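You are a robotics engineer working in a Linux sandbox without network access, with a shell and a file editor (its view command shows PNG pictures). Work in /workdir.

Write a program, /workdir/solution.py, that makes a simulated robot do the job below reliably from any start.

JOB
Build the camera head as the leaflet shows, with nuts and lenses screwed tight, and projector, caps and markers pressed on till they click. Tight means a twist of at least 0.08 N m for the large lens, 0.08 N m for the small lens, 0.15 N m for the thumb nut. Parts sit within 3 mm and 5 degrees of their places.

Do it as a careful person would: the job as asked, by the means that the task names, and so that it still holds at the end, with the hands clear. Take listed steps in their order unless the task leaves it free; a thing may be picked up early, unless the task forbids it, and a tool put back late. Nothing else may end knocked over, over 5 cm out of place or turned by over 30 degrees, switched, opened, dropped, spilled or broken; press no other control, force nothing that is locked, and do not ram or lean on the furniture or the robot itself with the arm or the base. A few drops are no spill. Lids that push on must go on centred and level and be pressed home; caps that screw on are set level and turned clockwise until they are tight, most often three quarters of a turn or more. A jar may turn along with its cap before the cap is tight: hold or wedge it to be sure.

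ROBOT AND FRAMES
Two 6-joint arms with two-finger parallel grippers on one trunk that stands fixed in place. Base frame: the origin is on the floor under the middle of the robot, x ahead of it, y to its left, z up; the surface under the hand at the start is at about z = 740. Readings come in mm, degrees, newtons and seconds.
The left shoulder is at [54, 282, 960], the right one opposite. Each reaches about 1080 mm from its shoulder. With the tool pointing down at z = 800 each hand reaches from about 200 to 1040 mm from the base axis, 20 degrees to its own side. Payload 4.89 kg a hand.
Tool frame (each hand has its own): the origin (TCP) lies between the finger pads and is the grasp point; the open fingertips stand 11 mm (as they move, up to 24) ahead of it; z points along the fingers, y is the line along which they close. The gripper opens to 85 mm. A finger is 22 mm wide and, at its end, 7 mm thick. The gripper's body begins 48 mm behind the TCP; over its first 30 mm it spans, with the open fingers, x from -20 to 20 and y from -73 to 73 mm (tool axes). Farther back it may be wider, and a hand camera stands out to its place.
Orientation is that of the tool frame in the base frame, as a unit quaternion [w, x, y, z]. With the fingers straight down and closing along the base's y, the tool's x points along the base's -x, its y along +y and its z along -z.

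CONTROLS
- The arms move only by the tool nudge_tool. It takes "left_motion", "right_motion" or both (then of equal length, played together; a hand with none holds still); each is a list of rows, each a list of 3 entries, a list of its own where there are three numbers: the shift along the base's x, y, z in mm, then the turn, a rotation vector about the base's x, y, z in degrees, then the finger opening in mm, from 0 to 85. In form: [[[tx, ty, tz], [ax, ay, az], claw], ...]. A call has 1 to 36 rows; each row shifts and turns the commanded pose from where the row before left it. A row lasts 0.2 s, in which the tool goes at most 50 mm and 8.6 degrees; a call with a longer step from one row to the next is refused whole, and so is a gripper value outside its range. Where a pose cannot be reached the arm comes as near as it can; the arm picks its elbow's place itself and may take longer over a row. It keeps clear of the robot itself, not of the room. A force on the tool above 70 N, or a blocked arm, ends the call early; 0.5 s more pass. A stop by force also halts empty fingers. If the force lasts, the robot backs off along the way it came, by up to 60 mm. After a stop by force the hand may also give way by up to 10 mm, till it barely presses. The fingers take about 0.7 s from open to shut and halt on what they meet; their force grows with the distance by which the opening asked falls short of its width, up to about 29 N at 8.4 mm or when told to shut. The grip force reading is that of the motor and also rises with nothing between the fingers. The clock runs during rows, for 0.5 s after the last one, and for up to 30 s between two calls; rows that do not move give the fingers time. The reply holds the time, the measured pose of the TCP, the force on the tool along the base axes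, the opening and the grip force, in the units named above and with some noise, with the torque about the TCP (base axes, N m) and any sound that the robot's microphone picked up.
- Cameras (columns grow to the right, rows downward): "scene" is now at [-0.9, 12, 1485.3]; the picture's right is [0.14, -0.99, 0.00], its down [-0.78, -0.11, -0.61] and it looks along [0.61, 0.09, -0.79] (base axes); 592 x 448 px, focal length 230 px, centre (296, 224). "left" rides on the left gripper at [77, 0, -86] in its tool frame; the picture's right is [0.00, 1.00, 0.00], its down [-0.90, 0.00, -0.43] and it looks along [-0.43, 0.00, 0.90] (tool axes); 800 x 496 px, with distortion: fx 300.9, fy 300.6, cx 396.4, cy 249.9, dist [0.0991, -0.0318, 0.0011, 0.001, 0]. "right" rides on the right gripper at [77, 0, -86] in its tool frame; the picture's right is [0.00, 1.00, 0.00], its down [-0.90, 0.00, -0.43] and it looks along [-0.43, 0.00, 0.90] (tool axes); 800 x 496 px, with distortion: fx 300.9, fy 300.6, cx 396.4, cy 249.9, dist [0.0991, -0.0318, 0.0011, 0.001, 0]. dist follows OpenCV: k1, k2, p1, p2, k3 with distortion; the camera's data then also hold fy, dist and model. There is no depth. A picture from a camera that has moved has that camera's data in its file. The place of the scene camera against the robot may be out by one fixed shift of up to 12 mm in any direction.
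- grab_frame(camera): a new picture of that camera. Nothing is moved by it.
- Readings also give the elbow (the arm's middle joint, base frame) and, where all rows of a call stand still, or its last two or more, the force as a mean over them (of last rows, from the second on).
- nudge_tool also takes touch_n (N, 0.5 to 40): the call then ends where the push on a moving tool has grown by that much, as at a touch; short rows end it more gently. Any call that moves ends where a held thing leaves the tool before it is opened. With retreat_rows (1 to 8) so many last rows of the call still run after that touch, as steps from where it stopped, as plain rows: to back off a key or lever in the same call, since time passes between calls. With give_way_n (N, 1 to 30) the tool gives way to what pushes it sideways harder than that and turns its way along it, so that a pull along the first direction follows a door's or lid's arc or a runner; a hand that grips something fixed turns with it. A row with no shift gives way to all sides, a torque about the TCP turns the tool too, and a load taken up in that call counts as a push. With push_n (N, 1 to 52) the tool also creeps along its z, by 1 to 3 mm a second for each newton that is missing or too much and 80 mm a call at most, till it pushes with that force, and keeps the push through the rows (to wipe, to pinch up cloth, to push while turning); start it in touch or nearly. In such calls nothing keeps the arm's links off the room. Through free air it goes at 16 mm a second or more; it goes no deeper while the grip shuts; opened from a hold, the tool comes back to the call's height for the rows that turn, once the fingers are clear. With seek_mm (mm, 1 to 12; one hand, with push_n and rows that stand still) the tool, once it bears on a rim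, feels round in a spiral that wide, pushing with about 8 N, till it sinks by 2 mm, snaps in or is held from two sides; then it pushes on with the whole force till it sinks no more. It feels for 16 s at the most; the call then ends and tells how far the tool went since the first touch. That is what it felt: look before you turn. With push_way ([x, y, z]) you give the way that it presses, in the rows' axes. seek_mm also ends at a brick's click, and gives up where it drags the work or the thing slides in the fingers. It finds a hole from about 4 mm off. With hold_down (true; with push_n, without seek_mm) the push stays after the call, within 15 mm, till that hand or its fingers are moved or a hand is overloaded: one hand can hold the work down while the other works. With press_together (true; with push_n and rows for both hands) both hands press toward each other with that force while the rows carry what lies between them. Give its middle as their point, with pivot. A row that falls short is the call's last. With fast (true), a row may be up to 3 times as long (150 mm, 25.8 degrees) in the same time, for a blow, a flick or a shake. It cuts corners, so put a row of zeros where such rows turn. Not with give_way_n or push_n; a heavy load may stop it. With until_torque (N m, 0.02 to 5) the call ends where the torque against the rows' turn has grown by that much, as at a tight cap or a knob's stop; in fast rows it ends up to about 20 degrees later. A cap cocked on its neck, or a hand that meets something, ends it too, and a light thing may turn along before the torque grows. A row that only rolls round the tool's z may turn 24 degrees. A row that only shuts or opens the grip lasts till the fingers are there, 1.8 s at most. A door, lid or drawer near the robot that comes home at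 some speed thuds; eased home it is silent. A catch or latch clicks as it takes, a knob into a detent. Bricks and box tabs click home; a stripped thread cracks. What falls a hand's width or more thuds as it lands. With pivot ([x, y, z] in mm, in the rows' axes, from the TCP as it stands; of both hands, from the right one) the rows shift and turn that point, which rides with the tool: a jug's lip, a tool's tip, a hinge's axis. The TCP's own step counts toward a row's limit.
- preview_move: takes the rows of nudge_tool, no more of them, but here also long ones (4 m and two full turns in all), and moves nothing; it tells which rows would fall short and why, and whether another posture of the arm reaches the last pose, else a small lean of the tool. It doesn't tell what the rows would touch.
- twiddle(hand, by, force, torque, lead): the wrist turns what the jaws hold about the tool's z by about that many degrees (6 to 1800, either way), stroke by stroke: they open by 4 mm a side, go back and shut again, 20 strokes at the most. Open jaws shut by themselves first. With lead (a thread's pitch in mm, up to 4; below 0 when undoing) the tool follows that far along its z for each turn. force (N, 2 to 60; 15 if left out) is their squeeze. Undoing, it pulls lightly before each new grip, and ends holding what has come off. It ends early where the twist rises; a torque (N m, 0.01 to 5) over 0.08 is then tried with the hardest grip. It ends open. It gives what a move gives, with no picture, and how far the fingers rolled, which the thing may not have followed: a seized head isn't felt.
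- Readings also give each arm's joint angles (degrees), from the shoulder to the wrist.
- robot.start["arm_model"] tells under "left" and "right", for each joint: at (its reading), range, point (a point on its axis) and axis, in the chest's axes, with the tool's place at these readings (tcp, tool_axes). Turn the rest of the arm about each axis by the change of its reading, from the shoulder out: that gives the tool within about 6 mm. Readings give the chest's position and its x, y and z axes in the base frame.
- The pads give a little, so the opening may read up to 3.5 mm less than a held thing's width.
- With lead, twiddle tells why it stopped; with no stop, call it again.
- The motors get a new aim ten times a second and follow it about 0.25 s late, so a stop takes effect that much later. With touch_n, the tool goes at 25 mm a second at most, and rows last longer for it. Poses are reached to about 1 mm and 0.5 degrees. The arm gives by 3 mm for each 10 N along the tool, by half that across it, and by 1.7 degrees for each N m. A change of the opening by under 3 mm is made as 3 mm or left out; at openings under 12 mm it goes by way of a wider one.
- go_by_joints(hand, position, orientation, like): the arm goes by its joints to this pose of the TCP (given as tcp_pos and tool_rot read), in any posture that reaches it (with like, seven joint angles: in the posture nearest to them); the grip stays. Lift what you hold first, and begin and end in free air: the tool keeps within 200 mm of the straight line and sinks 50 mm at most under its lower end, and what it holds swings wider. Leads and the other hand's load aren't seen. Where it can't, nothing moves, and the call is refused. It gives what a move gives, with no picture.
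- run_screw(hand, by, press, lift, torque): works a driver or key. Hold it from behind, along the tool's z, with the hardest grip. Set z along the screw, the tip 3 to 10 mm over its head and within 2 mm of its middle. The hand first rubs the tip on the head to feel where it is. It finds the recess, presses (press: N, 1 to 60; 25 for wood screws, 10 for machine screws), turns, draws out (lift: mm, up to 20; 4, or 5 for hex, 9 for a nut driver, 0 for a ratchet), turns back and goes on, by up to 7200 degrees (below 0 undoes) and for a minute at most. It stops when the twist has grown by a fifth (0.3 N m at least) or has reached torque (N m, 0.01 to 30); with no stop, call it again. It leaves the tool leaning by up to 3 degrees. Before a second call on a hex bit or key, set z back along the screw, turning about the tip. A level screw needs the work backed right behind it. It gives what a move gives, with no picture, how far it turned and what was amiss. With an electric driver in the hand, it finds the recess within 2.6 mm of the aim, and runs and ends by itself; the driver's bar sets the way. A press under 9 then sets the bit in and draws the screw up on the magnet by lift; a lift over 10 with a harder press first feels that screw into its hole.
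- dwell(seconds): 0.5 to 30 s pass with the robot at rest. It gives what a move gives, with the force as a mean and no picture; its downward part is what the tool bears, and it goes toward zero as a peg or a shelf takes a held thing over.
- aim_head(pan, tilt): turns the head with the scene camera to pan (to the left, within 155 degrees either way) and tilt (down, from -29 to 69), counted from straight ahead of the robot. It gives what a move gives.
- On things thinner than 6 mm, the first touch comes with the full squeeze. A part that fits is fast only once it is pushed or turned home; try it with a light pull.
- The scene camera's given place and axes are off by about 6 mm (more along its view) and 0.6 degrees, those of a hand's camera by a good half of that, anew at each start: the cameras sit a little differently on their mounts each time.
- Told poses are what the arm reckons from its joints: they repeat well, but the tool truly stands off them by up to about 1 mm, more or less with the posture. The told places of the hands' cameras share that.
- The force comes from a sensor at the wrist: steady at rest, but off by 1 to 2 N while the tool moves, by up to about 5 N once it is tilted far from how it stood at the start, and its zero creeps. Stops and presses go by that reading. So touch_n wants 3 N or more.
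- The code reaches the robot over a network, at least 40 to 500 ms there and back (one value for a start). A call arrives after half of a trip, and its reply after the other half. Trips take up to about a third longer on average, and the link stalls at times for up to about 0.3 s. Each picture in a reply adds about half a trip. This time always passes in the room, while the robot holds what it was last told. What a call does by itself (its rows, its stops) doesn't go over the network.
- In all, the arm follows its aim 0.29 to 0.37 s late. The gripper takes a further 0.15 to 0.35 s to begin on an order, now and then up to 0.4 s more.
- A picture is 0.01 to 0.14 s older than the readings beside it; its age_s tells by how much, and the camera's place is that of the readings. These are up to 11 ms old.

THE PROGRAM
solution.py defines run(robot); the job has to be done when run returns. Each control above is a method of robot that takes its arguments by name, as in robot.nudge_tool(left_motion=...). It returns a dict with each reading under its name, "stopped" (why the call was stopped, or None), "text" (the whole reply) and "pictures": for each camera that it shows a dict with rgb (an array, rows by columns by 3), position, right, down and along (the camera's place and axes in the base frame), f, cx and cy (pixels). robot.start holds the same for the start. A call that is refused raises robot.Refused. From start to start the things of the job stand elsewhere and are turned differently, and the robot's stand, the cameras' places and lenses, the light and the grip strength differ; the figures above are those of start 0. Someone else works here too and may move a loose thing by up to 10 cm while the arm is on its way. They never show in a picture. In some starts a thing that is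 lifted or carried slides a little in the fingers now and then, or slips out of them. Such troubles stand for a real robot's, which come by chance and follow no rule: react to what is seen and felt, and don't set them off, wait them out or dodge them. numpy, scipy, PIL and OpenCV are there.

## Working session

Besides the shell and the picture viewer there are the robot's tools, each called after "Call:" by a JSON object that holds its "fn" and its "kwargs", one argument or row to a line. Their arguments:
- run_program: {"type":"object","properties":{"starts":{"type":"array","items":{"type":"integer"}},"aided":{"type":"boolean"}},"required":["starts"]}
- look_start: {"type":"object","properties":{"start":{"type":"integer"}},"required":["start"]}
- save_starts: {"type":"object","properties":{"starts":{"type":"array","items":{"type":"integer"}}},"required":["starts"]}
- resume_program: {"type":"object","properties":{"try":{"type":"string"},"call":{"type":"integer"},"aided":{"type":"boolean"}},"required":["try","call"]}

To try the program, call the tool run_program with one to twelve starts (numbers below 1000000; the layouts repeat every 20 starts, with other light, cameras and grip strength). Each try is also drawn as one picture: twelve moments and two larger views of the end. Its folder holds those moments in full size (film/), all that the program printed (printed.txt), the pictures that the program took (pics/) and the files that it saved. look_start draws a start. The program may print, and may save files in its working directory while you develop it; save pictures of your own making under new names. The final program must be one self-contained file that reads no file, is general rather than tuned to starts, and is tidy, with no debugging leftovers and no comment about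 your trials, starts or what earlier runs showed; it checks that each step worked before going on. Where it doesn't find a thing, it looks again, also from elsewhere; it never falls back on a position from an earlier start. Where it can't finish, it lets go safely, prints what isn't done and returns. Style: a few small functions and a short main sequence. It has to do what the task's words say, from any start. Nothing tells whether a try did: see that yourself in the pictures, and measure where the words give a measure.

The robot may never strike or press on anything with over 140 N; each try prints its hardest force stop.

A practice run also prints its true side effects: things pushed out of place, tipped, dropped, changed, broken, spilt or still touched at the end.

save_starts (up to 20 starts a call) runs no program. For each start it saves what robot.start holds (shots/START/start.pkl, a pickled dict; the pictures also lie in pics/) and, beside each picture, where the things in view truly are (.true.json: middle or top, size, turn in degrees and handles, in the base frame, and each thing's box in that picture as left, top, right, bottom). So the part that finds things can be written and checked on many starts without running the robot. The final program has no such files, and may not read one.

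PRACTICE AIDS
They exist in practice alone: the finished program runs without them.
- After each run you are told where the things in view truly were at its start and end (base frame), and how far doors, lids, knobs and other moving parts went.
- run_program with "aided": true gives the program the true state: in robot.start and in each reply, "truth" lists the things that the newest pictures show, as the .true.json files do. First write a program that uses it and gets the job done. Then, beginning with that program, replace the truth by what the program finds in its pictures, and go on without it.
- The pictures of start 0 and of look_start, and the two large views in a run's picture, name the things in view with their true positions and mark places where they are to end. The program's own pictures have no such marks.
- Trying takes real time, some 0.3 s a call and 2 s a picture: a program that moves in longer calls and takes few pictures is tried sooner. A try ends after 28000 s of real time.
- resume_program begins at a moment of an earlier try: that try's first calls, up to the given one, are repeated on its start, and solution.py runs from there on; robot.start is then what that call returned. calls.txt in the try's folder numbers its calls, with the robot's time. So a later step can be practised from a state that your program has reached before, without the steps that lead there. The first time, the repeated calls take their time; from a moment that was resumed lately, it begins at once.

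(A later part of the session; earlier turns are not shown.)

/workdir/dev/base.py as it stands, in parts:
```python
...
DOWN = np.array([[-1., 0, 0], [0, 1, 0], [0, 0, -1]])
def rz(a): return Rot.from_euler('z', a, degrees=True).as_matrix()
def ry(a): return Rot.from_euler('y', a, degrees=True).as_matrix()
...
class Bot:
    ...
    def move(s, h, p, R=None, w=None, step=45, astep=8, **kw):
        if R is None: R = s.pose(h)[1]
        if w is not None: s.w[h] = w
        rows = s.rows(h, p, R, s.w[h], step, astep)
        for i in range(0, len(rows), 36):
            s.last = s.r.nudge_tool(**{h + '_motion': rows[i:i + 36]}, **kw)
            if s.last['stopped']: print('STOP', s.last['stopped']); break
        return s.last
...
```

```bash
cd /workdir; cat > dev/vw.py <<'EOF'
import pickle,cv2,numpy as np
def load(p): return pickle.load(open(p,'rb'))[0]
def Kd(pic):
    return np.array([[pic['f'],0,pic['cx']],[0,pic.get('fy',pic['f']),pic['cy']],[0,0,1.]]), np.array(pic.get('dist',np.zeros(5)),float)
def proj(pic,P):
    R=np.array([pic['right'],pic['down'],pic['along']],float)
    c=(np.asarray(P,float).reshape(-1,3)-pic['position'])@R.T
    K,d=Kd(pic)
    return cv2.projectPoints(c,np.zeros(3),np.zeros(3),K,d)[0].reshape(-1,2)
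def virt(pic,target,half,size=400,up=(0,0,1)):
    # virtual pinhole looking at target; half = half-size in mm at target
    t=np.array(target,float);z=t-pic['position'];D=np.linalg.norm(z);z/=D
    x=np.cross(z,up);x/=np.linalg.norm(x);y=np.cross(z,x)
    hw,hh=(half,half) if np.isscalar(half) else half
    W=size;H=int(size*hh/hw)
    u,v=np.meshgrid(np.linspace(-hw,hw,W),np.linspace(-hh,hh,H))
    P=t+u[...,None]*x+v[...,None]*y
    m=proj(pic,P).reshape(H,W,2).astype(np.float32)
    return cv2.remap(pic['rgb'][:,:,::-1],m[...,0],m[...,1],cv2.INTER_CUBIC)
def ortho(pic,c,hw,hh,z,res=0.25,yaw=0):
    u,v=np.meshgrid(np.arange(-hw,hw,res),np.arange(-hh,hh,res))
    a=np.radians(yaw);ex=np.array([np.cos(a),np.sin(a),0]);ey=np.array([-np.sin(a),np.cos(a),0])
    P=np.array([c[0],c[1],z])+u[...,None]*ex-v[...,None]*ey
    m=proj(pic,P).reshape(*u.shape,2).astype(np.float32)
    return cv2.remap(pic['rgb'][:,:,::-1],m[...,0],m[...,1],cv2.INTER_CUBIC)
def grid(ims,n):
    h=max(i.shape[0] for i in ims);w=max(i.shape[1] for i in ims)
    ims=[cv2.copyMakeBorder(i,0,h-i.shape[0],0,w-i.shape[1],cv2.BORDER_CONSTANT) for i in ims]
    while len(ims)%n: ims.append(np.zeros_like(ims[0]))
    return np.vstack([np.hstack(ims[i:i+n]) for i in range(0,len(ims),n)])
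def gam(im,g=0.6): return (255*(im/255.)**g).astype(np.uint8)
EOF
python3 -c "
import sys;sys.path.insert(0,'dev')
from vw import *
T = dict(blue=[534, 290, 768], large=[782, 378, 760], proj=[708, 357, 758], lcap=[643, 489, 745], small=[459, 108, 756],red=[725, 39, 760], mark=[523, 59, 748], nut=[362, 52, 747])
ims=[gam(virt(load(f'runs/004_start0/{n}{k}.pkl'),t,32,260),0.7) for n,t in T.items() for k in range(3)]
cv2.imwrite('view/a.png',grid(ims,6))
ims=[cv2.rotate(load(f'runs/004_start0/l{k}.pkl')['rgb'][:,:,::-1],cv2.ROTATE_180)[190:,100:700] for k in (0,1,2,4,5,6)]
cv2.imwrite('view/b.png',grid(ims,2))
"
```

```text
(no output)
```

View /workdir/view/a.png

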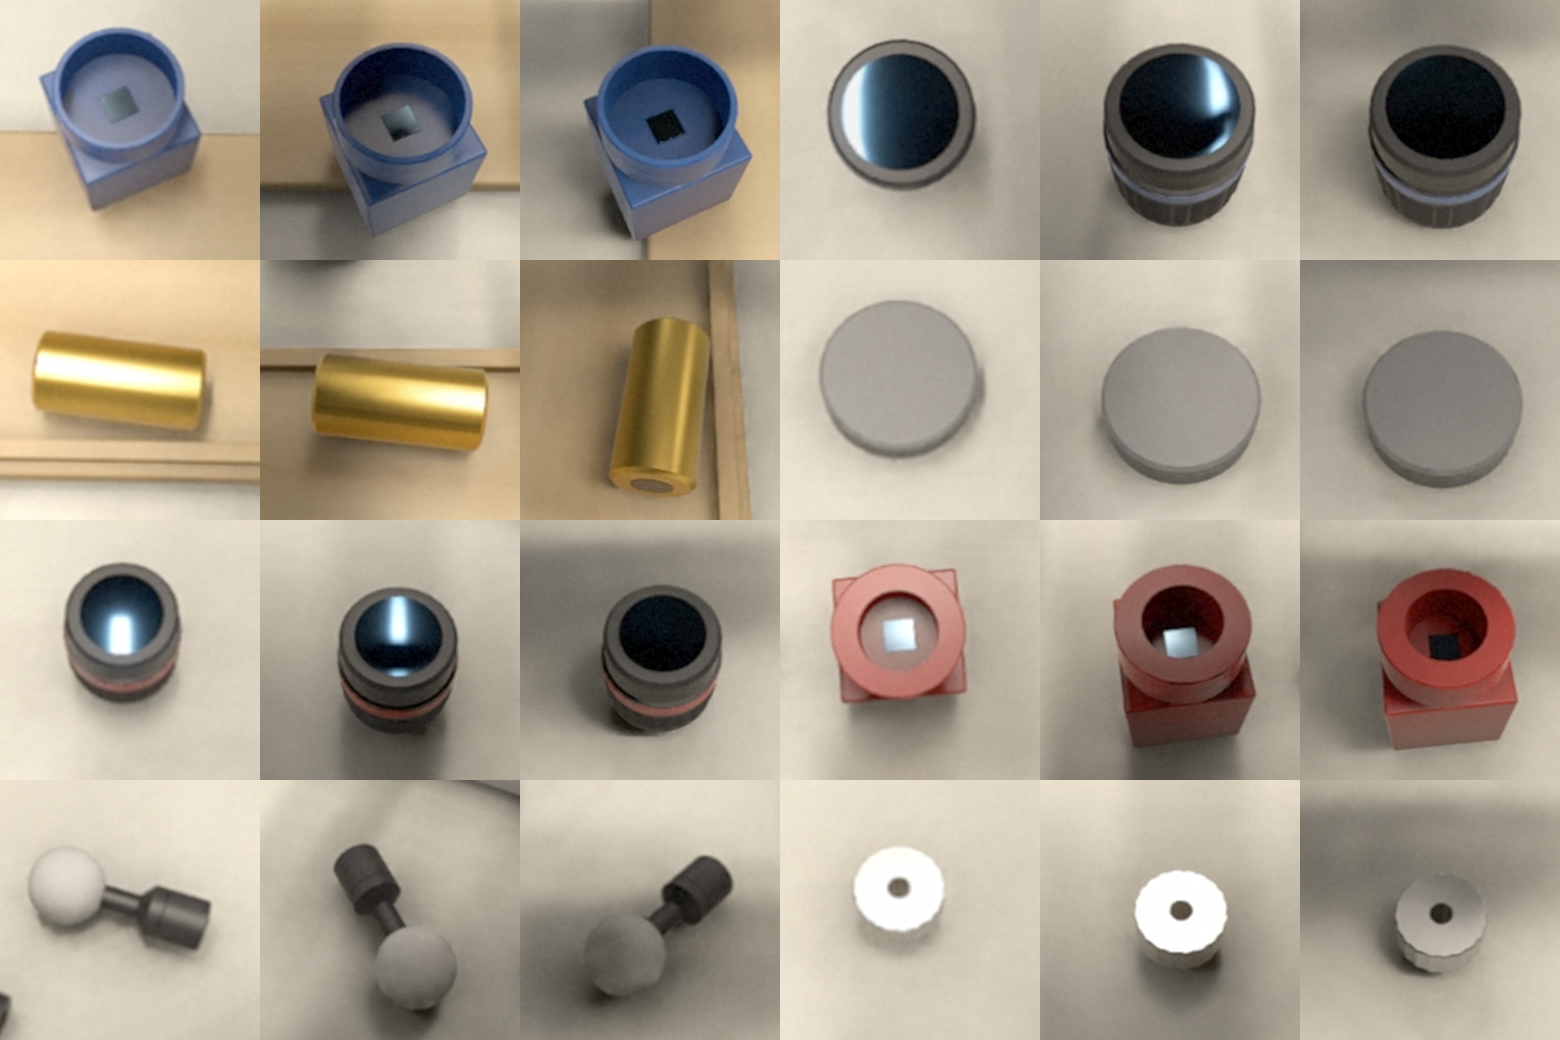

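View /workdir/view/b.png

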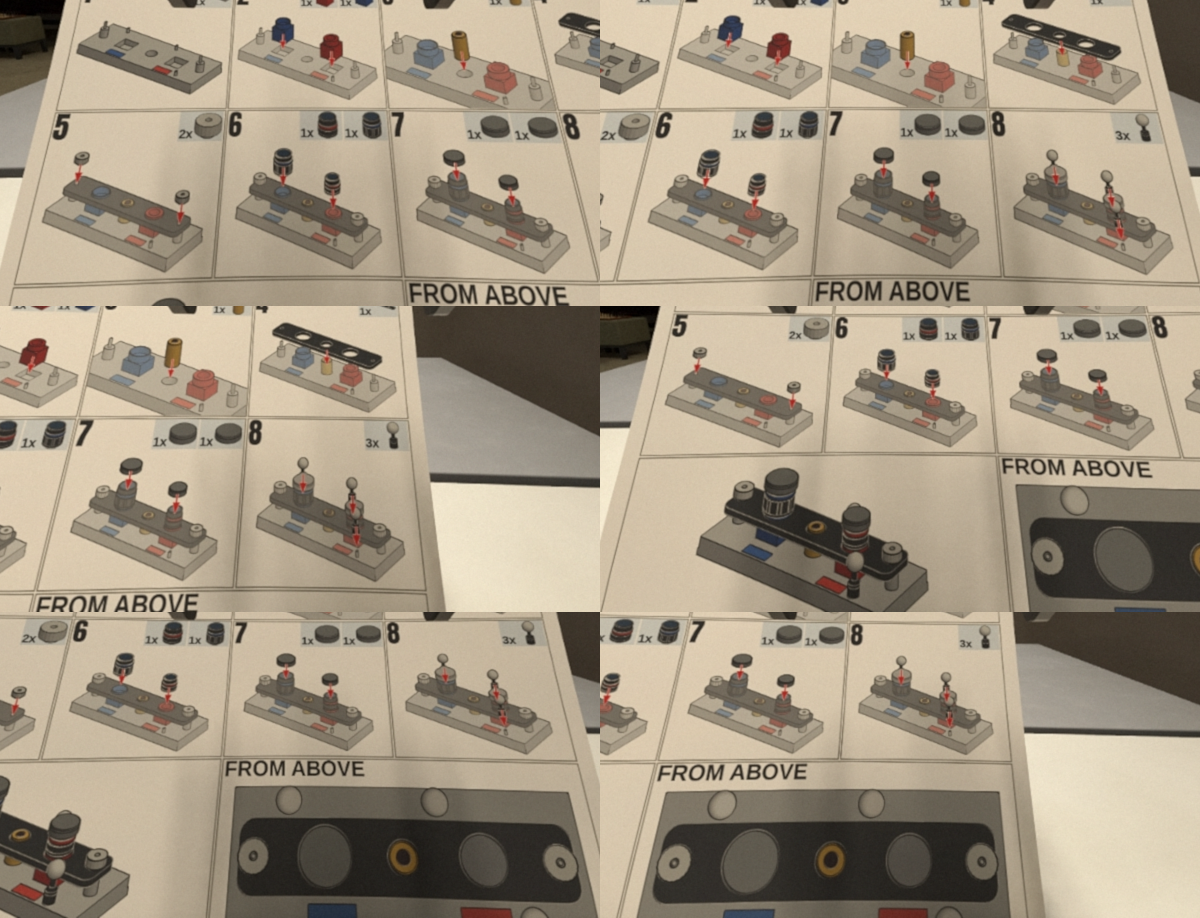

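```bash
cd /workdir; python3 -c "
import sys;sys.path.insert(0,'dev')
from vw import *
ims=[gam(load(f'runs/004_start0/frame{k}.pkl')['rgb'][:330,:,::-1],0.8) for k in (3,5,0,8)]+[gam(load(f'runs/004_start0/plate{k}.pkl')['rgb'][:330,:,::-1],0.8) for k in (0,1)]
cv2.imwrite('view/a.png',grid(ims,2))
"
```

```text
(no output)
```

View /workdir/view/a.png

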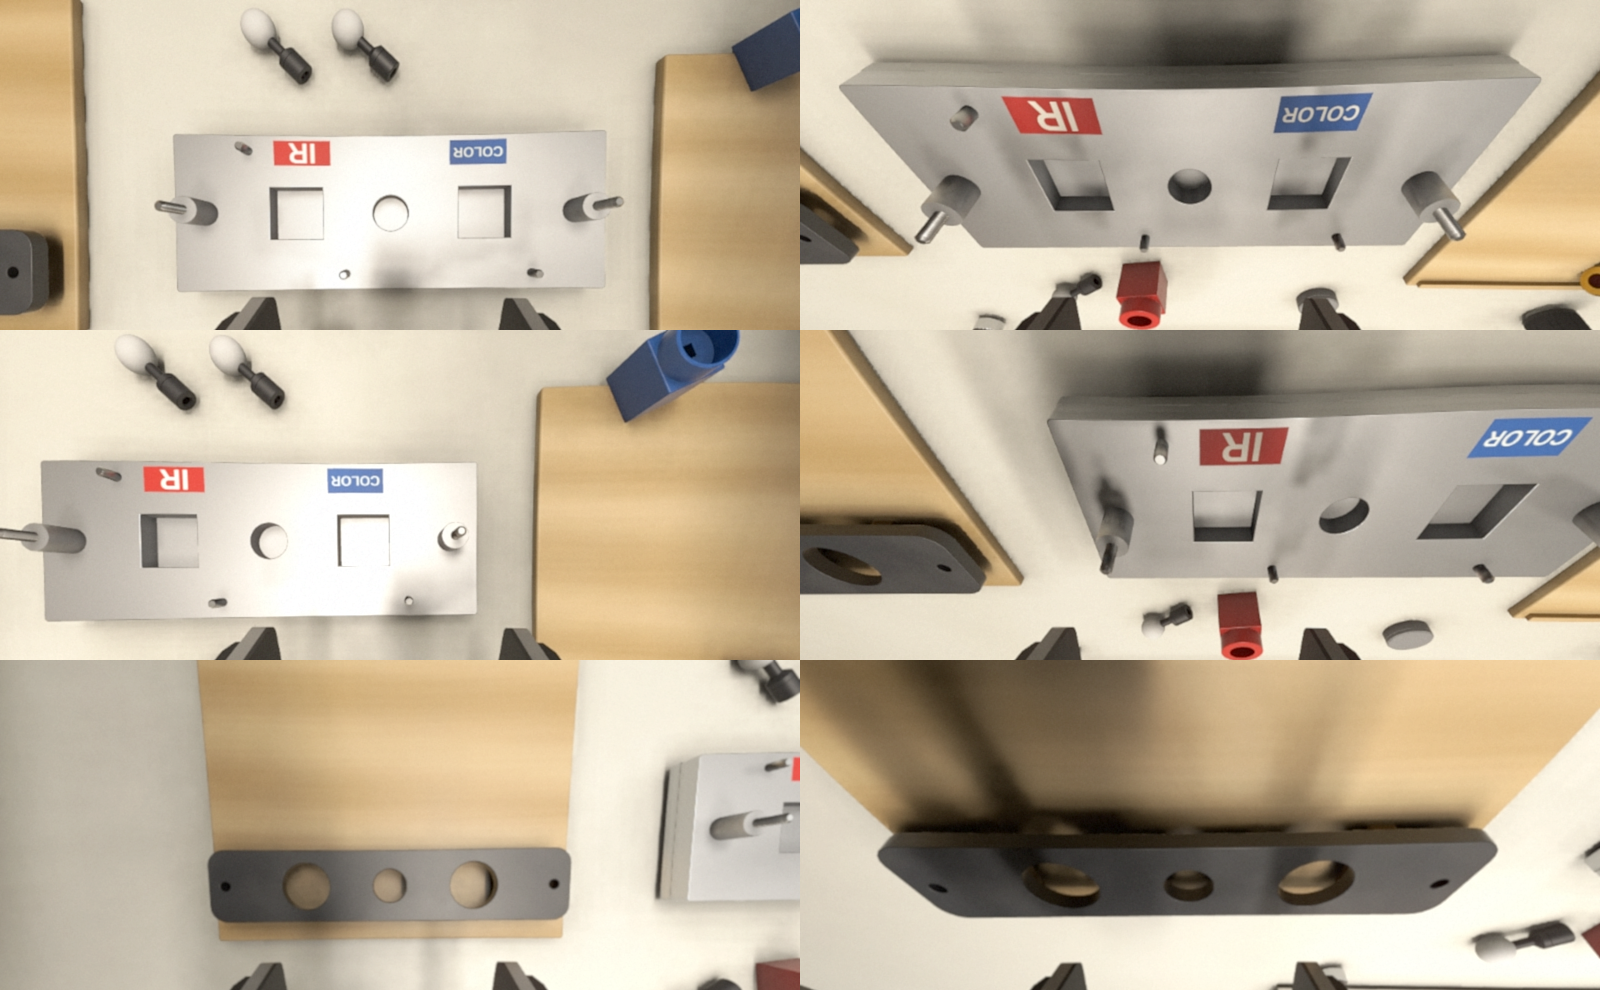

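```bash
cd /workdir; cat >> dev/vw.py <<'EOF'
def ray(pic,uv):
    K,d=Kd(pic);n=cv2.undistortPoints(np.array(uv,float).reshape(-1,1,2),K,d).reshape(2)
    v=np.array(pic['along'])+n[0]*np.array(pic['right'])+n[1]*np.array(pic['down']);return v/np.linalg.norm(v)
def tri(obs):
    A=np.zeros((3,3));b=np.zeros(3)
    for pic,uv in obs:
        d=ray(pic,uv);M=np.eye(3)-np.outer(d,d);A+=M;b+=M@pic['position']
    return np.linalg.solve(A,b)
EOF
python3 -c "
import sys;sys.path.insert(0,'dev')
from vw import *
f={k:load(f'runs/004_start0/frame{k}.pkl') for k in range(9)}
def T(n,a,b,c,d):
    obs=[(f[k],(uv[0]-o[0],uv[1]-o[1])) for k,uv,o in ((3,a,(0,0)),(5,b,(800,0)),(0,c,(0,330)),(8,d,(800,330))) if uv]
    P=tri(obs);print(n,P.round(1),[(proj(p,P)[0]-uv).round(1) for p,uv in obs])
T('corner',(174,135),(839,85),(40,461),(1047,421))
T('corner',(606,130),(1541,77),(477,463),None)
T('corner',(178,291),(982,247),(46,621),(1112,577))
T('hole',(390,213),(1189,186),(269,541),(1344,515))
T('red pocket',(269,187),(1028,159),(139,514),(1192,491))
T('red pocket',(271,240),(1054,210),(142,568),(1195,541))
T('blue pocket',(511,185),(1351,157),(389,514),(1536,484))
T('pin',(240,146),(961,121),(102,472),(1160,459))
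T('pin',(343,275),(1144,247),(213,604),(1275,579))
T('pin',(539,274),(1342,247),(408,601),(1489,578))
T('stud',(157,205),(923,238),None,(1107,570))
T('stud',(620,201),(1460,235),(462,531),None)
T('standoff',(181,208),(947,205),(34,538),(1112,540))
T('standoff',(598,205),(1436,203),(455,535),None)
cv2.imwrite('view/a.png',np.vstack([ortho(f[3],(624,75),130,50,759,0.2,-89),ortho(load('runs/004_start0/plate0.pkl'),(658,-230),130,30,765,0.2,-90)]))
"
```

```text
corner [578.1 -48.1 761.3] [array([ 1. , -0.6]), array([-4.1,  2.9]), array([5. , 0.9]), array([-2.5,  0.1])]
corner [575.7 193.4 760.4] [array([-2.1,  0.5]), array([2.8, 0.4]), array([0.5, 0.1])]
corner [665.7 -46.8 760.5] [array([ 2.6, -1.3]), array([0.1, 1.9]), array([ 4.9, -1. ]), array([-3.9,  1.8])]
hole [620.6  72.3 760.1] [array([-0. , -1.2]), array([-0.2,  1.3]), array([ 2.1, -0.4]), array([-2.5,  0.9])]
red pocket [606.3   2.7 760.9] [array([ 0.6, -0.7]), array([-2.9,  1.6]), array([4. , 0.1]), array([-1.3,  1. ])]
red pocket [636.6   3.1 760.2] [array([ 0.4, -1.3]), array([-0.3,  1.6]), array([ 3.8, -0.3]), array([-2.4,  1.2])]
blue pocket [605.2 142.  760.8] [array([-1.2, -0.6]), array([0.4, 0.8]), array([0.6, 0.6]), array([ 0.5, -0.3])]
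pin [586.2  -8.4 769.6] [array([ 1. , -0.4]), array([-3.6,  3.7]), array([3.9, 0.5]), array([-1.4, -1.2])]
pin [656.5  46.5 768.7] [array([ 0.8, -1.4]), array([-0.9,  2.2]), array([ 3.6, -0.8]), array([-2.6,  0.6])]
pin [655.7 154.1 768.9] [array([-1.6, -1.7]), array([-0.8,  1. ]), array([ 2.7, -0.4]), array([-1.9,  1. ])]
stud [622.  -32.6 792.3] [array([5.8, 0.2]), array([-1.9,  2.1]), array([-3.2,  0.3])]
stud [620.1 178.6 792.7] [array([-3. , -0.5]), array([0.8, 1.3]), array([1.6, 0.2])]
standoff [621.4 -33.8 775.7] [array([4.5, 0.6]), array([-7.3,  5.1]), array([ 9.5, -1. ]), array([-3.9,  1.2])]
standoff [619.5 178.9 775.2] [array([-5.4, -0.2]), array([3.2, 1.8]), array([2. , 0.2])]
```

View /workdir/view/a.png

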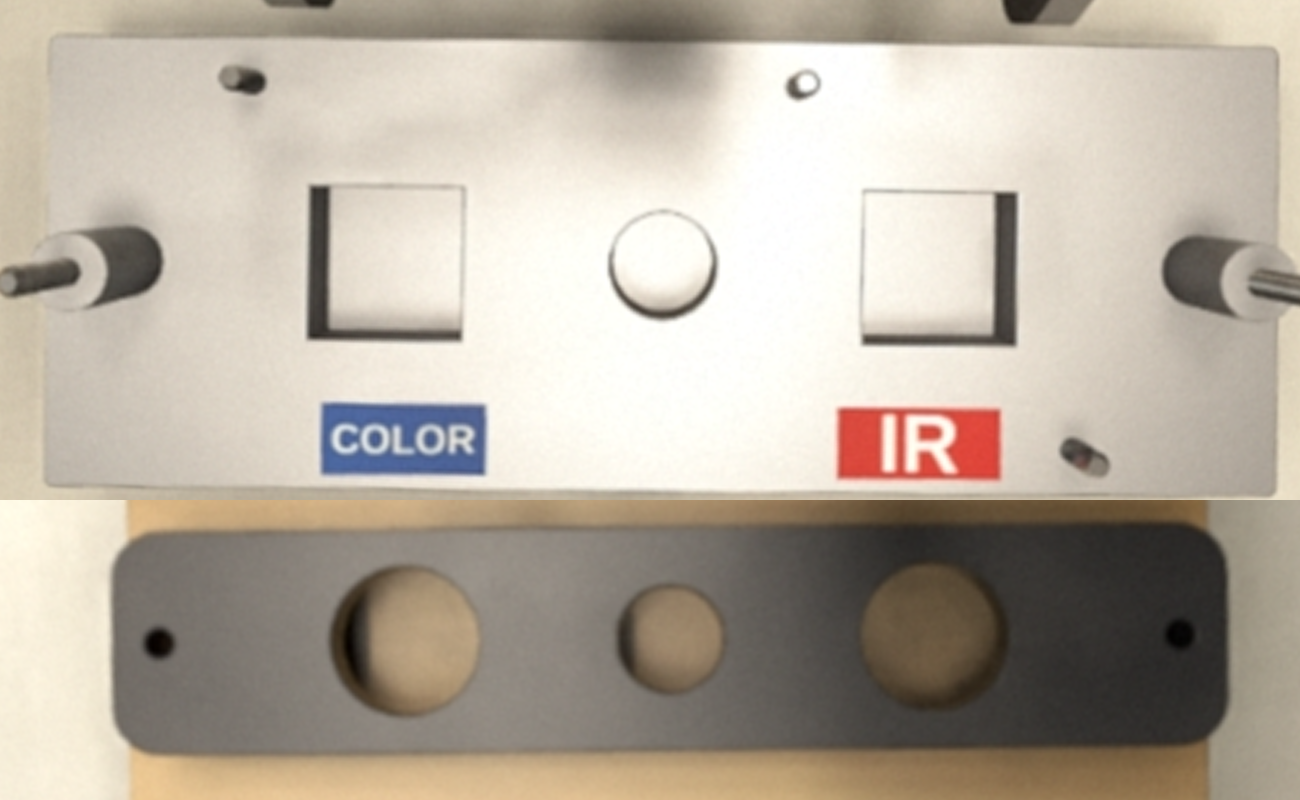

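```bash
cd /workdir; cat > dev/fit0.py <<'EOF'
import numpy as np, cv2, pickle
from scipy.spatial.transform import Rotation as Rot
from scipy.optimize import least_squares
def rv(v): return Rot.from_rotvec(v, degrees=True).as_matrix()
class View:
    def __init__(s,pic):
        s.pic=pic; s.pos0=np.array(pic['position'],float)
        R=np.array([pic['right'],pic['down'],pic['along']],float).T
        u,_,vt=np.linalg.svd(R); s.R0=u@vt
        s.img=cv2.GaussianBlur(pic['rgb'].astype(np.float32),(0,0),0.6)
        s.set(np.zeros(10))
    def set(s,c):
        s.pos=s.pos0+s.R0@c[:3]; s.R=s.R0@rv(c[3:6]); s.c=c
    def project(s,P):
        p=s.pic;q=(P-s.pos)@s.R; x=q[...,0]/q[...,2]; y=q[...,1]/q[...,2]; r=x*x+y*y
        k1,k2,p1,p2,k3=p['dist']; k1=k1+s.c[9]; g=1+r*(k1+r*(k2+r*k3))
        f=1+s.c[6]
        return np.stack([p['cx']+s.c[7]+f*p['f']*(x*g+2*p1*x*y+p2*(r+2*x*x)),p['cy']+s.c[8]+f*p['fy']*(y*g+p1*(r+2*y*y)+2*p2*x*y)],-1)
    def sample(s,uv):
        uv=uv.astype(np.float32); return cv2.remap(s.img,uv[...,0],uv[...,1],cv2.INTER_CUBIC,borderMode=cv2.BORDER_REPLICATE)
    def search(s,P,T,reach):
        uv=s.project(P); t=s.project(P+0.2*T)-uv; t/=np.linalg.norm(t,axis=1)[:,None]+1e-9
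        n=np.stack([-t[:,1],t[:,0]],1); o=np.arange(-reach-1,reach+1.01,0.5)
        prof=sum(s.sample(uv[:,None]+o[None,:,None]*n[:,None]+k*t[:,None]) for k in (-1,0,1))/3
        g=np.linalg.norm(prof[:,2:]-prof[:,:-2],axis=2); o=o[1:-1]
        peak=(g[:,1:-1]>=g[:,:-2])&(g[:,1:-1]>g[:,2:])
        sc=np.where(peak,np.sqrt(g[:,1:-1])*np.exp(-0.5*(o[1:-1]/reach)**2),0)
        i=sc.argmax(1)+1; r=np.arange(len(P)); a,b,c=g[r,i-1],g[r,i],g[r,i+1]
        d=o[i]+0.25*(a-c)/np.minimum(a-2*b+c,-1e-6)
        ok=(sc.max(1)>0)&(b>6)&(uv[:,0]>5)&(uv[:,0]<795)&(uv[:,1]>5)&(uv[:,1]<295)
        return uv+d[:,None]*n,n,ok,b
def seg(a,b,n):
    a=np.array(a,float);b=np.array(b,float);u=np.linspace(0.1,0.9,n)[:,None]
    return a+u*(b-a),np.tile((b-a)/np.linalg.norm(b-a),(n,1))
def rect(cx,cy,w,h,z,n=8,m=8):
    c=[(cx-w/2,cy-h/2,z),(cx+w/2,cy-h/2,z),(cx+w/2,cy+h/2,z),(cx-w/2,cy+h/2,z)]
    return cat([seg(c[i],c[(i+1)%4],m if i%2 else n) for i in range(4)])
def circ(cx,cy,r,z,n=24):
    a=np.arange(n)*2*np.pi/n
    return np.stack([cx+r*np.cos(a),cy+r*np.sin(a),z+0*a],1),np.stack([-np.sin(a),np.cos(a),0*a],1)
def sil(cx,cy,r,z0,z1,eye,n=6):
    d=eye[:2]-[cx,cy];D=np.linalg.norm(d);a=np.arctan2(d[1],d[0]);b=np.arccos(min(1,r/D))
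    return cat([seg((cx+r*np.cos(a+s*b),cy+r*np.sin(a+s*b),z0),(cx+r*np.cos(a+s*b),cy+r*np.sin(a+s*b),z1),n) for s in (-1,1)])
def cat(L): return np.vstack([l[0] for l in L]),np.vstack([l[1] for l in L])
def bundle(views,model,par,sig,reaches=(10,8,5,3,2,2),verbose=True):
    names=list(par); x0=np.array([par[k] for k in names],float); sg=np.array([sig.get(k,0) for k in names],float); free=sg>0
    x=x0.copy()
    def un(x): return dict(zip(names,x))
    def world(v,p):
        v.set(np.array([p['c%d'%i] for i in range(10)]))
        R=rv([0,0,p['yaw']])@rv([p['rx'],p['ry'],0]); t=np.array([p['x'],p['y'],p['z']])
        P,T=model(p,(v.pos-t)@R); return P@R.T+t,T@R.T
    for reach in reaches:
        obs=[v.search(*world(v,un(x)),reach) for v in views]
        def res(y):
            z=x.copy();z[free]=y;p=un(z)
            return np.concatenate([((v.project(world(v,p)[0])-o[0])*o[1]).sum(1)[o[2]] for v,o in zip(views,obs)]+[0.3*(y-x0[free])/sg[free]])
        r=least_squares(res,x[free],loss='cauchy',f_scale=max(0.3,reach/6),x_scale=sg[free],max_nfev=15); x[free]=r.x
        e=r.fun[:-free.sum()]
        if verbose: print(reach,len(e),'med',np.median(abs(e)).round(3))
    p=un(x)
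    return p,[world(v,p)[0] for v in views]
def draw(v,P,k=2):
    im=cv2.resize(v.pic['rgb'][:,:,::-1],None,fx=k,fy=k,interpolation=cv2.INTER_CUBIC)
    for u in v.project(P): cv2.circle(im,tuple(np.round(((u+0.5)*k-0.5)*16).astype(int)),16,(0,255,0),-1,cv2.LINE_AA,4)
    return im
def load(p): return View(pickle.load(open(p,'rb'))[0])
EOF
cat > dev/g1.py <<'EOF'
import sys;sys.path.insert(0,'dev')
from fit0 import *
views=[load(f'runs/004_start0/frame{k}.pkl') for k in range(9)]
def model(p,eye):
    L=[rect(0,0,p['L'],p['W'],0,40,14),circ(0,0,p['hr'],0)]
    for s in (-1,1):
        L+=[rect(s*p['px'],0,p['pw'],p['pw'],0),rect(s*p['lx'],p['ly'],p['lw'],p['lh'],0,10,5)]
    return cat(L)
par=dict(x=621,y=72.5,z=760,yaw=-89.4,rx=0,ry=0,L=240,W=88,hr=10.3,px=54,pw=30,lx=50,ly=-35,lw=32,lh=14,**{f'c{i}':0 for i in range(10)})
sig=dict(x=5,y=5,z=5,yaw=2,c0=3,c1=3,c2=3,c3=1,c4=1,c5=1)
p,P=bundle(views,model,par,sig)
print({k:round(float(v),3) for k,v in p.items()})
sig.update(L=1,W=1,hr=1,px=1,pw=1,lx=1,ly=1,lw=1,lh=1)
p,P=bundle(views,model,p,sig,(3,2,2))
print({k:round(float(v),3) for k,v in p.items()})
pickle.dump(p,open('dev/p0.pkl','wb'))
sig.update(c6=.01,c7=2,c8=2,c9=.02,rx=.3,ry=.3)
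p,P=bundle(views,model,p,sig,(3,2,2))
print({k:round(float(v),3) for k,v in p.items()})
EOF
python3 dev/g1.py
```

```text
10 2229 med 0.612
8 2223 med 0.575
5 2219 med 0.514
3 2211 med 0.491
2 2141 med 0.459
2 2136 med 0.455
{'x': 624.147, 'y': 104.894, 'z': 760.057, 'yaw': -89.377, 'rx': 0.0, 'ry': 0.0, 'L': 240.0, 'W': 88.0, 'hr': 10.3, 'px': 54.0, 'pw': 30.0, 'lx': 50.0, 'ly': -35.0, 'lw': 32.0, 'lh': 14.0, 'c0': 32.84, 'c1': -0.198, 'c2': 3.09, 'c3': -0.827, 'c4': -0.127, 'c5': -0.2, 'c6': 0.0, 'c7': 0.0, 'c8': 0.0, 'c9': 0.0}
3 2212 med 0.316
2 2205 med 0.308
2 2205 med 0.3
{'x': 624.122, 'y': 94.874, 'z': 760.893, 'yaw': -89.372, 'rx': 0.0, 'ry': 0.0, 'L': 239.48, 'W': 87.217, 'hr': 10.358, 'px': 53.842, 'pw': 29.872, 'lx': 50.053, 'ly': -33.924, 'lw': 31.756, 'lh': 13.8, 'c0': 22.696, 'c1': 1.323, 'c2': 3.075, 'c3': -0.458, 'c4': -0.085, 'c5': -0.195, 'c6': 0.0, 'c7': 0.0, 'c8': 0.0, 'c9': 0.0}
3 2211 med 0.291
2 2204 med 0.282
2 2203 med 0.28
{'x': 624.599, 'y': 93.213, 'z': 761.152, 'yaw': -89.368, 'rx': 0.101, 'ry': 0.046, 'L': 239.416, 'W': 87.227, 'hr': 10.331, 'px': 53.841, 'pw': 29.778, 'lx': 50.043, 'ly': -33.937, 'lw': 31.778, 'lh': 13.79, 'c0': 20.785, 'c1': 1.537, 'c2': 4.725, 'c3': -0.332, 'c4': -0.071, 'c5': -0.181, 'c6': -0.011, 'c7': -0.452, 'c8': -1.27, 'c9': -0.0}
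```

```bash
cd /workdir; python3 -c "
import pickle,json,glob
t=pickle.load(open('runs/003_start0/l0.pkl','rb'))[1]
print([x for x in t if x['name']=='leaflet'])
for s in range(20):
    for c in ('scene','left','right'):
        for x in json.load(open(f'shots/{s}/pics/000_{c}.true.json'))['things']:
            if x['name']=='leaflet': print(s,c,x)
for s in range(20):
    d=pickle.load(open(f'shots/{s}/start.pkl','rb'));p=d['pictures']['left']
    print(s,d['left_tcp_pos'],d['right_tcp_pos'],d['chest position'],p['f'],p['cx'],p['cy'],p['dist'],p['rgb'].shape,d['pictures']['scene']['f'])
"
```

```text
[{'name': 'leaflet', 'centre': [932.0, 60.0, 873.0], 'size': [420.0, 193.0, 265.0], 'yaw': -90.0, 'tilt': 0, 'foot_top_z': [740.0, 1005.0]}]
0 [615.6, 259.4, 1043.2] [653.8, -326.5, 1067.5] [-0.2, 0.1, 960.1] 300.9 396.4 249.9 [ 0.0991 -0.0318  0.0011  0.001   0.    ] (496, 800, 3) 229.8
1 [638.4, 190.9, 1037.6] [598.1, -326.6, 1007.5] [-0.0, -0.0, 960.0] 300.9 396.4 249.9 [ 0.0991 -0.0318  0.0011  0.001   0.    ] (496, 800, 3) 224.5
2 [528.8, 185.7, 1042.9] [627.1, -266.7, 1063.5] [0.0, -0.0, 959.9] 300.9 396.4 249.9 [ 0.0991 -0.0318  0.0011  0.001   0.    ] (496, 800, 3) 238.9
3 [606.0, 266.1, 1085.4] [544.8, -133.7, 1045.1] [0.2, 0.1, 959.8] 300.9 396.4 249.9 [ 0.0991 -0.0318  0.0011  0.001   0.    ] (496, 800, 3) 249.9
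4 [695.1, 186.5, 996.7] [526.7, -278.0, 1009.8] [0.0, 0.1, 959.9] 300.9 396.4 249.9 [ 0.0991 -0.0318  0.0011  0.001   0.    ] (496, 800, 3) 246.7
5 [628.3, 334.7, 1042.1] [509.8, -232.6, 1067.8] [-0.2, 0.1, 960.0] 300.9 396.4 249.9 [ 0.0991 -0.0318  0.0011  0.001   0.    ] (496, 800, 3) 236.2
6 [533.2, 172.0, 1047.5] [625.0, -248.8, 1017.9] [0.1, 0.1, 960.0] 300.9 396.4 249.9 [ 0.0991 -0.0318  0.0011  0.001   0.    ] (496, 800, 3) 239.8
7 [604.6, 237.4, 1046.4] [694.0, -366.4, 1040.5] [-0.2, 0.1, 960.2] 300.9 396.4 249.9 [ 0.0991 -0.0318  0.0011  0.001   0.    ] (496, 800, 3) 265.8
8 [638.1, 215.4, 983.6] [615.7, -214.9, 1046.8] [0.2, 0.1, 960.0] 300.9 396.4 249.9 [ 0.0991 -0.0318  0.0011  0.001   0.    ] (496, 800, 3) 269.8
9 [528.3, 186.6, 1060.8] [605.9, -339.7, 1043.2] [-0.0, -0.2, 959.9] 300.9 396.4 249.9 [ 0.0991 -0.0318  0.0011  0.001   0.    ] (496, 800, 3) 260.0
10 [537.0, 161.3, 1020.1] [601.3, -366.1, 999.2] [0.1, -0.2, 960.0] 300.9 396.4 249.9 [ 0.0991 -0.0318  0.0011  0.001   0.    ] (496, 800, 3) 240.3
11 [599.4, 392.6, 1015.1] [663.3, -205.6, 1008.9] [0.1, 0.2, 960.0] 300.9 396.4 249.9 [ 0.0991 -0.0318  0.0011  0.001   0.    ] (496, 800, 3) 273.2
12 [548.2, 116.6, 1077.0] [597.5, -415.1, 1067.3] [0.1, 0.1, 959.9] 300.9 396.4 249.9 [ 0.0991 -0.0318  0.0011  0.001   0.    ] (496, 800, 3) 251.3
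13 [644.4, 222.4, 1016.6] [588.7, -362.9, 1081.2] [0.1, -0.0, 959.9] 300.9 396.4 249.9 [ 0.0991 -0.0318  0.0011  0.001   0.    ] (496, 800, 3) 246.0
14 [551.7, 258.9, 984.9] [521.1, -207.1, 990.9] [0.0, 0.0, 959.9] 300.9 396.4 249.9 [ 0.0991 -0.0318  0.0011  0.001   0.    ] (496, 800, 3) 291.9
15 [654.4, 163.3, 1035.3] [569.6, -330.8, 1028.1] [-0.0, -0.1, 959.9] 300.9 396.4 249.9 [ 0.0991 -0.0318  0.0011  0.001   0.    ] (496, 800, 3) 304.3
16 [548.2, 115.9, 1072.4] [559.2, -410.0, 1071.2] [-0.0, 0.1, 960.0] 300.9 396.4 249.9 [ 0.0991 -0.0318  0.0011  0.001   0.    ] (496, 800, 3) 279.9
17 [535.4, 165.1, 1065.7] [587.0, -289.1, 1070.9] [-0.1, 0.0, 959.9] 300.9 396.4 249.9 [ 0.0991 -0.0318  0.0011  0.001   0.    ] (496, 800, 3) 250.0
18 [550.8, 107.2, 997.2] [626.2, -431.6, 1031.9] [0.1, 0.1, 959.9] 300.9 396.4 249.9 [ 0.0991 -0.0318  0.0011  0.001   0.    ] (496, 800, 3) 225.1
19 [636.8, 323.4, 1000.5] [543.9, -135.9, 1047.0] [-0.1, -0.2, 960.1] 300.9 396.4 249.9 [ 0.0991 -0.0318  0.0011  0.001   0.    ] (496, 800, 3) 245.8
```

```bash
cd /workdir; cat > dev/e3.py <<'EOF'
CAM = np.array([77., 0, -86])
def reach(h, p, R):
    s = 1 if h == 'left' else -1
    W = np.array(p) - 242 * R[:, 2] - [60, 420 * s, 960]
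    a = np.arctan2(W[1], W[0]) + s * np.arcsin(127 / np.hypot(*W[:2]))
    n = np.array([-np.sin(a), np.cos(a), 0]); f = np.cross(R[:, 2], n); f /= np.linalg.norm(f)
    W1 = W - 100 * f; W1 -= (W1 @ n) * n
    return np.linalg.norm(W1)
def run(robot):
    b = Bot(robot)
    T = {}
    def note(t):
        for x in t or []: T[(x['name'], tuple(x['centre']))] = x
    note(robot.start['truth'])
    def shot(h, n):
        r = robot.grab_frame(camera=h); note(r['truth'])
        pic = dict(r['pictures'][h]); pic['tcp'] = r[h + '_tcp_pos']; pic['rot'] = r[h + '_tool_rot']; pic['width'] = r[h + '_width']
        pickle.dump((pic, r['truth']), open(n + '.pkl', 'wb'))
    for k, (x, y) in enumerate([(480, -280), (620, -280), (760, -280), (880, -280)]):
        b.move('right', [x, y, 1030], DOWN); shot('right', f'sr{k}')
    b.move('right', [500, -450, 1030], DOWN)
    for k, (x, y) in enumerate([(480, 380), (620, 380), (760, 380), (900, 380), (820, 80), (700, 60), (590, 60), (480, 60)]):
        b.move('left', [x, y, 1030], DOWN); shot('left', f'sl{k}')
    F = [x for x in T.values() if 'frame' in x['name']][0]
    c = np.array([F['centre'][0], F['centre'][1], 761.])
    for h in ('left', 'right'):
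        s = 1 if h == 'left' else -1
        az = np.degrees(np.arctan2(c[1] - 420 * s, c[0] - 60))
        for k, (yaw, tilt, dist) in enumerate([(0, 0, 200), (90, 0, 190), (-90, 0, 190), (az, -30, 200), (0, 12, 170)]):
            R = rz(yaw) @ ry(tilt) @ DOWN
            p = c - R @ (np.array([-0.25, 0, 0.97]) * dist + CAM)
            u = np.array([60, 420 * s, p[2]]) - p; u /= np.linalg.norm(u)
            while reach(h, p, R) > 800: p = p + 5 * u
            b.move(h, p, R); shot(h, f'c{h[0]}{k}')
        b.move(h, [500, 450 * s, 1000], DOWN)
    pickle.dump(list(T.values()), open('truth.pkl', 'wb'))
EOF
cat dev/base.py dev/e3.py > solution.py
```

```text
(no output)
```

Call:
{"fn": "run_program", "kwargs": {
  "starts": [0,6],
  "aided": true
}}

```text
start 0: the program crashed; ended at 2 s after 2 calls; force stops 0; side effects: none; picture: runs/005_start0/film.png
truly, at the start (base frame, mm): camera head frame middle [624.0, 75.0, 767.0], turned -89.0 degrees; blue camera middle [534.0, 290.0, 768.0], turned 25.0 degrees; red camera middle [725.0, 39.0, 760.0], turned 8.0 degrees; clamp plate middle [658.0, -230.0, 761.0], turned -90.0 degrees; large lens middle [782.0, 378.0, 760.0], turned 97.0 degrees; large lens cap middle [643.0, 489.0, 745.0], turned 121.0 degrees; small lens middle [459.0, 108.0, 756.0], turned 133.0 degrees; small lens cap middle [761.0, 181.0, 745.0], turned -139.0 degrees; dot projector middle [708.0, 357.0, 758.0], turned -170.0 degrees; thumb nut middle [801.0, -114.0, 747.0], turned 70.0 degrees; thumb nut middle [362.0, 52.0, 747.0], turned -23.0 degrees; tracking marker middle [523.0, 59.0, 748.0], turned 53.0 degrees; tracking marker middle [740.0, -17.0, 748.0], turned 120.0 degrees; tracking marker middle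 [524.0, 6.0, 748.0], turned 47.0 degrees; parts board middle [630.0, 335.0, 746.0], turned -90.0 degrees; parts board middle [596.0, -231.0, 748.0], turned -90.0 degrees
truly, at the end (base frame, mm): camera head frame middle [624.0, 75.0, 767.0], turned -89.0 degrees; blue camera middle [534.0, 290.0, 768.0], turned 25.0 degrees; red camera middle [725.0, 39.0, 760.0], turned 8.0 degrees; clamp plate middle [658.0, -230.0, 761.0], turned -90.0 degrees; large lens middle [782.0, 378.0, 760.0], turned 97.0 degrees; large lens cap middle [643.0, 489.0, 745.0], turned 121.0 degrees; small lens middle [459.0, 108.0, 756.0], turned 133.0 degrees; small lens cap middle [761.0, 181.0, 745.0], turned -139.0 degrees; dot projector middle [708.0, 357.0, 758.0], turned -170.0 degrees; thumb nut middle [801.0, -114.0, 747.0], turned 70.0 degrees; thumb nut middle [362.0, 52.0, 747.0], turned -23.0 degrees; tracking marker middle [523.0, 59.0, 748.0], turned 53.0 degrees; tracking marker middle [740.0, -17.0, 748.0], turned 120.0 degrees; tracking marker middle [524.0, 6.0, 748.0], turned 47.0 degrees; parts board middle [630.0, 335.0, 746.0], turned -90.0 degrees; parts board middle [596.0, -231.0, 748.0], turned -90.0 degrees
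Traceback (most recent call last):
  File "solution.py", line 55, in run
    b.move('right', [x, y, 1030], DOWN); shot('right', f'sr{k}')
                                         ~~~~^^^^^^^^^^^^^^^^^^^
  File "solution.py", line 52, in shot
    pic = dict(r['pictures'][h]); pic['tcp'] = r[h + '_tcp_pos']; pic['rot'] = r[h + '_tool_rot']; pic['width'] = r[h + '_width']
                                               ~^^^^^^^^^^^^^^^^
KeyError: 'right_tcp_pos'

start 6: the program crashed; ended at 2 s after 2 calls; force stops 0; side effects: none; picture: runs/005_start6/film.png
truly, at the start (base frame, mm): camera head frame middle [725.0, 49.0, 767.0], turned 6.0 degrees; blue camera middle [717.0, 241.0, 765.0], turned 134.0 degrees; red camera middle [857.0, 157.0, 768.0], turned 177.0 degrees; clamp plate middle [900.0, -266.0, 761.0], turned -91.0 degrees; large lens middle [676.0, 301.0, 760.0], turned 15.0 degrees; large lens cap middle [600.0, 161.0, 745.0], turned 58.0 degrees; small lens middle [797.0, 143.0, 764.0], turned -110.0 degrees; small lens cap middle [751.0, 370.0, 745.0], turned 49.0 degrees; dot projector middle [636.0, -81.0, 750.0], turned -70.0 degrees; thumb nut middle [977.0, 2.0, 747.0], turned 168.0 degrees; thumb nut middle [655.0, -155.0, 747.0], turned 96.0 degrees; tracking marker middle [678.0, -369.0, 748.0], turned -112.0 degrees; tracking marker middle [907.0, -33.0, 748.0], turned 120.0 degrees; tracking marker middle [844.0, -333.0, 756.0], turned 60.0 degrees; parts board middle [838.0, -265.0, 748.0], turned -91.0 degrees; parts board middle [830.0, 235.0, 746.0], turned -90.0 degrees
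truly, at the end (base frame, mm): camera head frame middle [725.0, 49.0, 767.0], turned 6.0 degrees; blue camera middle [717.0, 241.0, 765.0], turned 134.0 degrees; red camera middle [857.0, 157.0, 768.0], turned 177.0 degrees; clamp plate middle [900.0, -266.0, 761.0], turned -91.0 degrees; large lens middle [676.0, 301.0, 760.0], turned 15.0 degrees; large lens cap middle [600.0, 161.0, 745.0], turned 58.0 degrees; small lens middle [797.0, 143.0, 764.0], turned -110.0 degrees; small lens cap middle [751.0, 370.0, 745.0], turned 49.0 degrees; dot projector middle [636.0, -81.0, 750.0], turned -70.0 degrees; thumb nut middle [977.0, 2.0, 747.0], turned 168.0 degrees; thumb nut middle [655.0, -155.0, 747.0], turned 96.0 degrees; tracking marker middle [678.0, -369.0, 748.0], turned -112.0 degrees; tracking marker middle [907.0, -33.0, 748.0], turned 120.0 degrees; tracking marker middle [844.0, -333.0, 756.0], turned 60.0 degrees; parts board middle [830.0, 235.0, 746.0], turned -90.0 degrees
Traceback (most recent call last):
  File "solution.py", line 55, in run
    b.move('right', [x, y, 1030], DOWN); shot('right', f'sr{k}')
                                         ~~~~^^^^^^^^^^^^^^^^^^^
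  File "solution.py", line 52, in shot
    pic = dict(r['pictures'][h]); pic['tcp'] = r[h + '_tcp_pos']; pic['rot'] = r[h + '_tool_rot']; pic['width'] = r[h + '_width']
                                               ~^^^^^^^^^^^^^^^^
KeyError: 'right_tcp_pos'
```

```bash
ls /workdir/runs
```

```text
002_start1
003_start0
004_start0
005_start0
005_start6
```

```bash
cd /workdir; sed -i "s/pic\['tcp'\] = r\[/pic['tcp'] = b.last[/; s/pic\['rot'\] = r\[/pic['rot'] = b.last[/; s/pic\['width'\] = r\[/pic['width'] = b.last[/" dev/e3.py; cat dev/base.py dev/e3.py > solution.py
```

```text
(no output)
```

Call:
{"fn": "run_program", "kwargs": {
  "starts": [0,6],
  "aided": true
}}

```text
start 0: the program ran to its end; ended at 64 s after 47 calls; force stops 0; side effects: none; picture: runs/006_start0/film.png
truly, at the start (base frame, mm): camera head frame middle [624.0, 75.0, 767.0], turned -89.0 degrees; blue camera middle [534.0, 290.0, 768.0], turned 25.0 degrees; red camera middle [725.0, 39.0, 760.0], turned 8.0 degrees; clamp plate middle [658.0, -230.0, 761.0], turned -90.0 degrees; large lens middle [782.0, 378.0, 760.0], turned 97.0 degrees; large lens cap middle [643.0, 489.0, 745.0], turned 121.0 degrees; small lens middle [459.0, 108.0, 756.0], turned 133.0 degrees; small lens cap middle [761.0, 181.0, 745.0], turned -139.0 degrees; dot projector middle [708.0, 357.0, 758.0], turned -170.0 degrees; thumb nut middle [801.0, -114.0, 747.0], turned 70.0 degrees; thumb nut middle [362.0, 52.0, 747.0], turned -23.0 degrees; tracking marker middle [523.0, 59.0, 748.0], turned 53.0 degrees; tracking marker middle [740.0, -17.0, 748.0], turned 120.0 degrees; tracking marker middle [524.0, 6.0, 748.0], turned 47.0 degrees; parts board middle [630.0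, 335.0, 746.0], turned -90.0 degrees; parts board middle [596.0, -231.0, 748.0], turned -90.0 degrees
truly, at the end (base frame, mm): camera head frame middle [624.0, 75.0, 767.0], turned -89.0 degrees; blue camera middle [534.0, 290.0, 768.0], turned 25.0 degrees; red camera middle [725.0, 39.0, 760.0], turned 8.0 degrees; clamp plate middle [658.0, -230.0, 761.0], turned -90.0 degrees; large lens middle [782.0, 378.0, 760.0], turned 97.0 degrees; large lens cap middle [643.0, 489.0, 745.0], turned 121.0 degrees; small lens middle [459.0, 108.0, 756.0], turned 133.0 degrees; small lens cap middle [761.0, 181.0, 745.0], turned -139.0 degrees; dot projector middle [708.0, 357.0, 758.0], turned -170.0 degrees; thumb nut middle [801.0, -114.0, 747.0], turned 70.0 degrees; thumb nut middle [362.0, 52.0, 747.0], turned -23.0 degrees; tracking marker middle [523.0, 59.0, 748.0], turned 53.0 degrees; tracking marker middle [740.0, -17.0, 748.0], turned 120.0 degrees; tracking marker middle [524.0, 6.0, 748.0], turned 47.0 degrees; parts board middle [630.0, 335.0, 746.0], turned -90.0 degrees; parts board middle [596.0, -231.0, 748.0], turned -90.0 degrees

start 6: the program ran to its end; ended at 77 s after 47 calls; force stops 0; side effects: none; picture: runs/006_start6/film.png
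truly, at the start (base frame, mm): camera head frame middle [725.0, 49.0, 767.0], turned 6.0 degrees; blue camera middle [717.0, 241.0, 765.0], turned 134.0 degrees; red camera middle [857.0, 157.0, 768.0], turned 177.0 degrees; clamp plate middle [900.0, -266.0, 761.0], turned -91.0 degrees; large lens middle [676.0, 301.0, 760.0], turned 15.0 degrees; large lens cap middle [600.0, 161.0, 745.0], turned 58.0 degrees; small lens middle [797.0, 143.0, 764.0], turned -110.0 degrees; small lens cap middle [751.0, 370.0, 745.0], turned 49.0 degrees; dot projector middle [636.0, -81.0, 750.0], turned -70.0 degrees; thumb nut middle [977.0, 2.0, 747.0], turned 168.0 degrees; thumb nut middle [655.0, -155.0, 747.0], turned 96.0 degrees; tracking marker middle [678.0, -369.0, 748.0], turned -112.0 degrees; tracking marker middle [907.0, -33.0, 748.0], turned 120.0 degrees; tracking marker middle [844.0, -333.0, 756.0], turned 60.0 degrees; parts board middle [838.0, -265.0, 748.0], turned -91.0 degrees; parts board middle [830.0, 235.0, 746.0], turned -90.0 degrees
truly, at the end (base frame, mm): camera head frame middle [725.0, 49.0, 767.0], turned 6.0 degrees; blue camera middle [717.0, 241.0, 765.0], turned 134.0 degrees; red camera middle [857.0, 157.0, 768.0], turned 177.0 degrees; clamp plate middle [900.0, -266.0, 761.0], turned -91.0 degrees; large lens middle [676.0, 301.0, 760.0], turned 15.0 degrees; large lens cap middle [600.0, 161.0, 745.0], turned 58.0 degrees; small lens middle [797.0, 143.0, 764.0], turned -110.0 degrees; small lens cap middle [751.0, 370.0, 745.0], turned 49.0 degrees; dot projector middle [636.0, -81.0, 750.0], turned -70.0 degrees; thumb nut middle [655.0, -155.0, 747.0], turned 96.0 degrees; tracking marker middle [678.0, -369.0, 748.0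], turned -112.0 degrees; tracking marker middle [907.0, -33.0, 748.0], turned 120.0 degrees; tracking marker middle [844.0, -333.0, 756.0], turned 60.0 degrees
```

```bash
ls /workdir/runs
```

```text
002_start1
003_start0
004_start0
005_start0
005_start6
006_start0
006_start6
```

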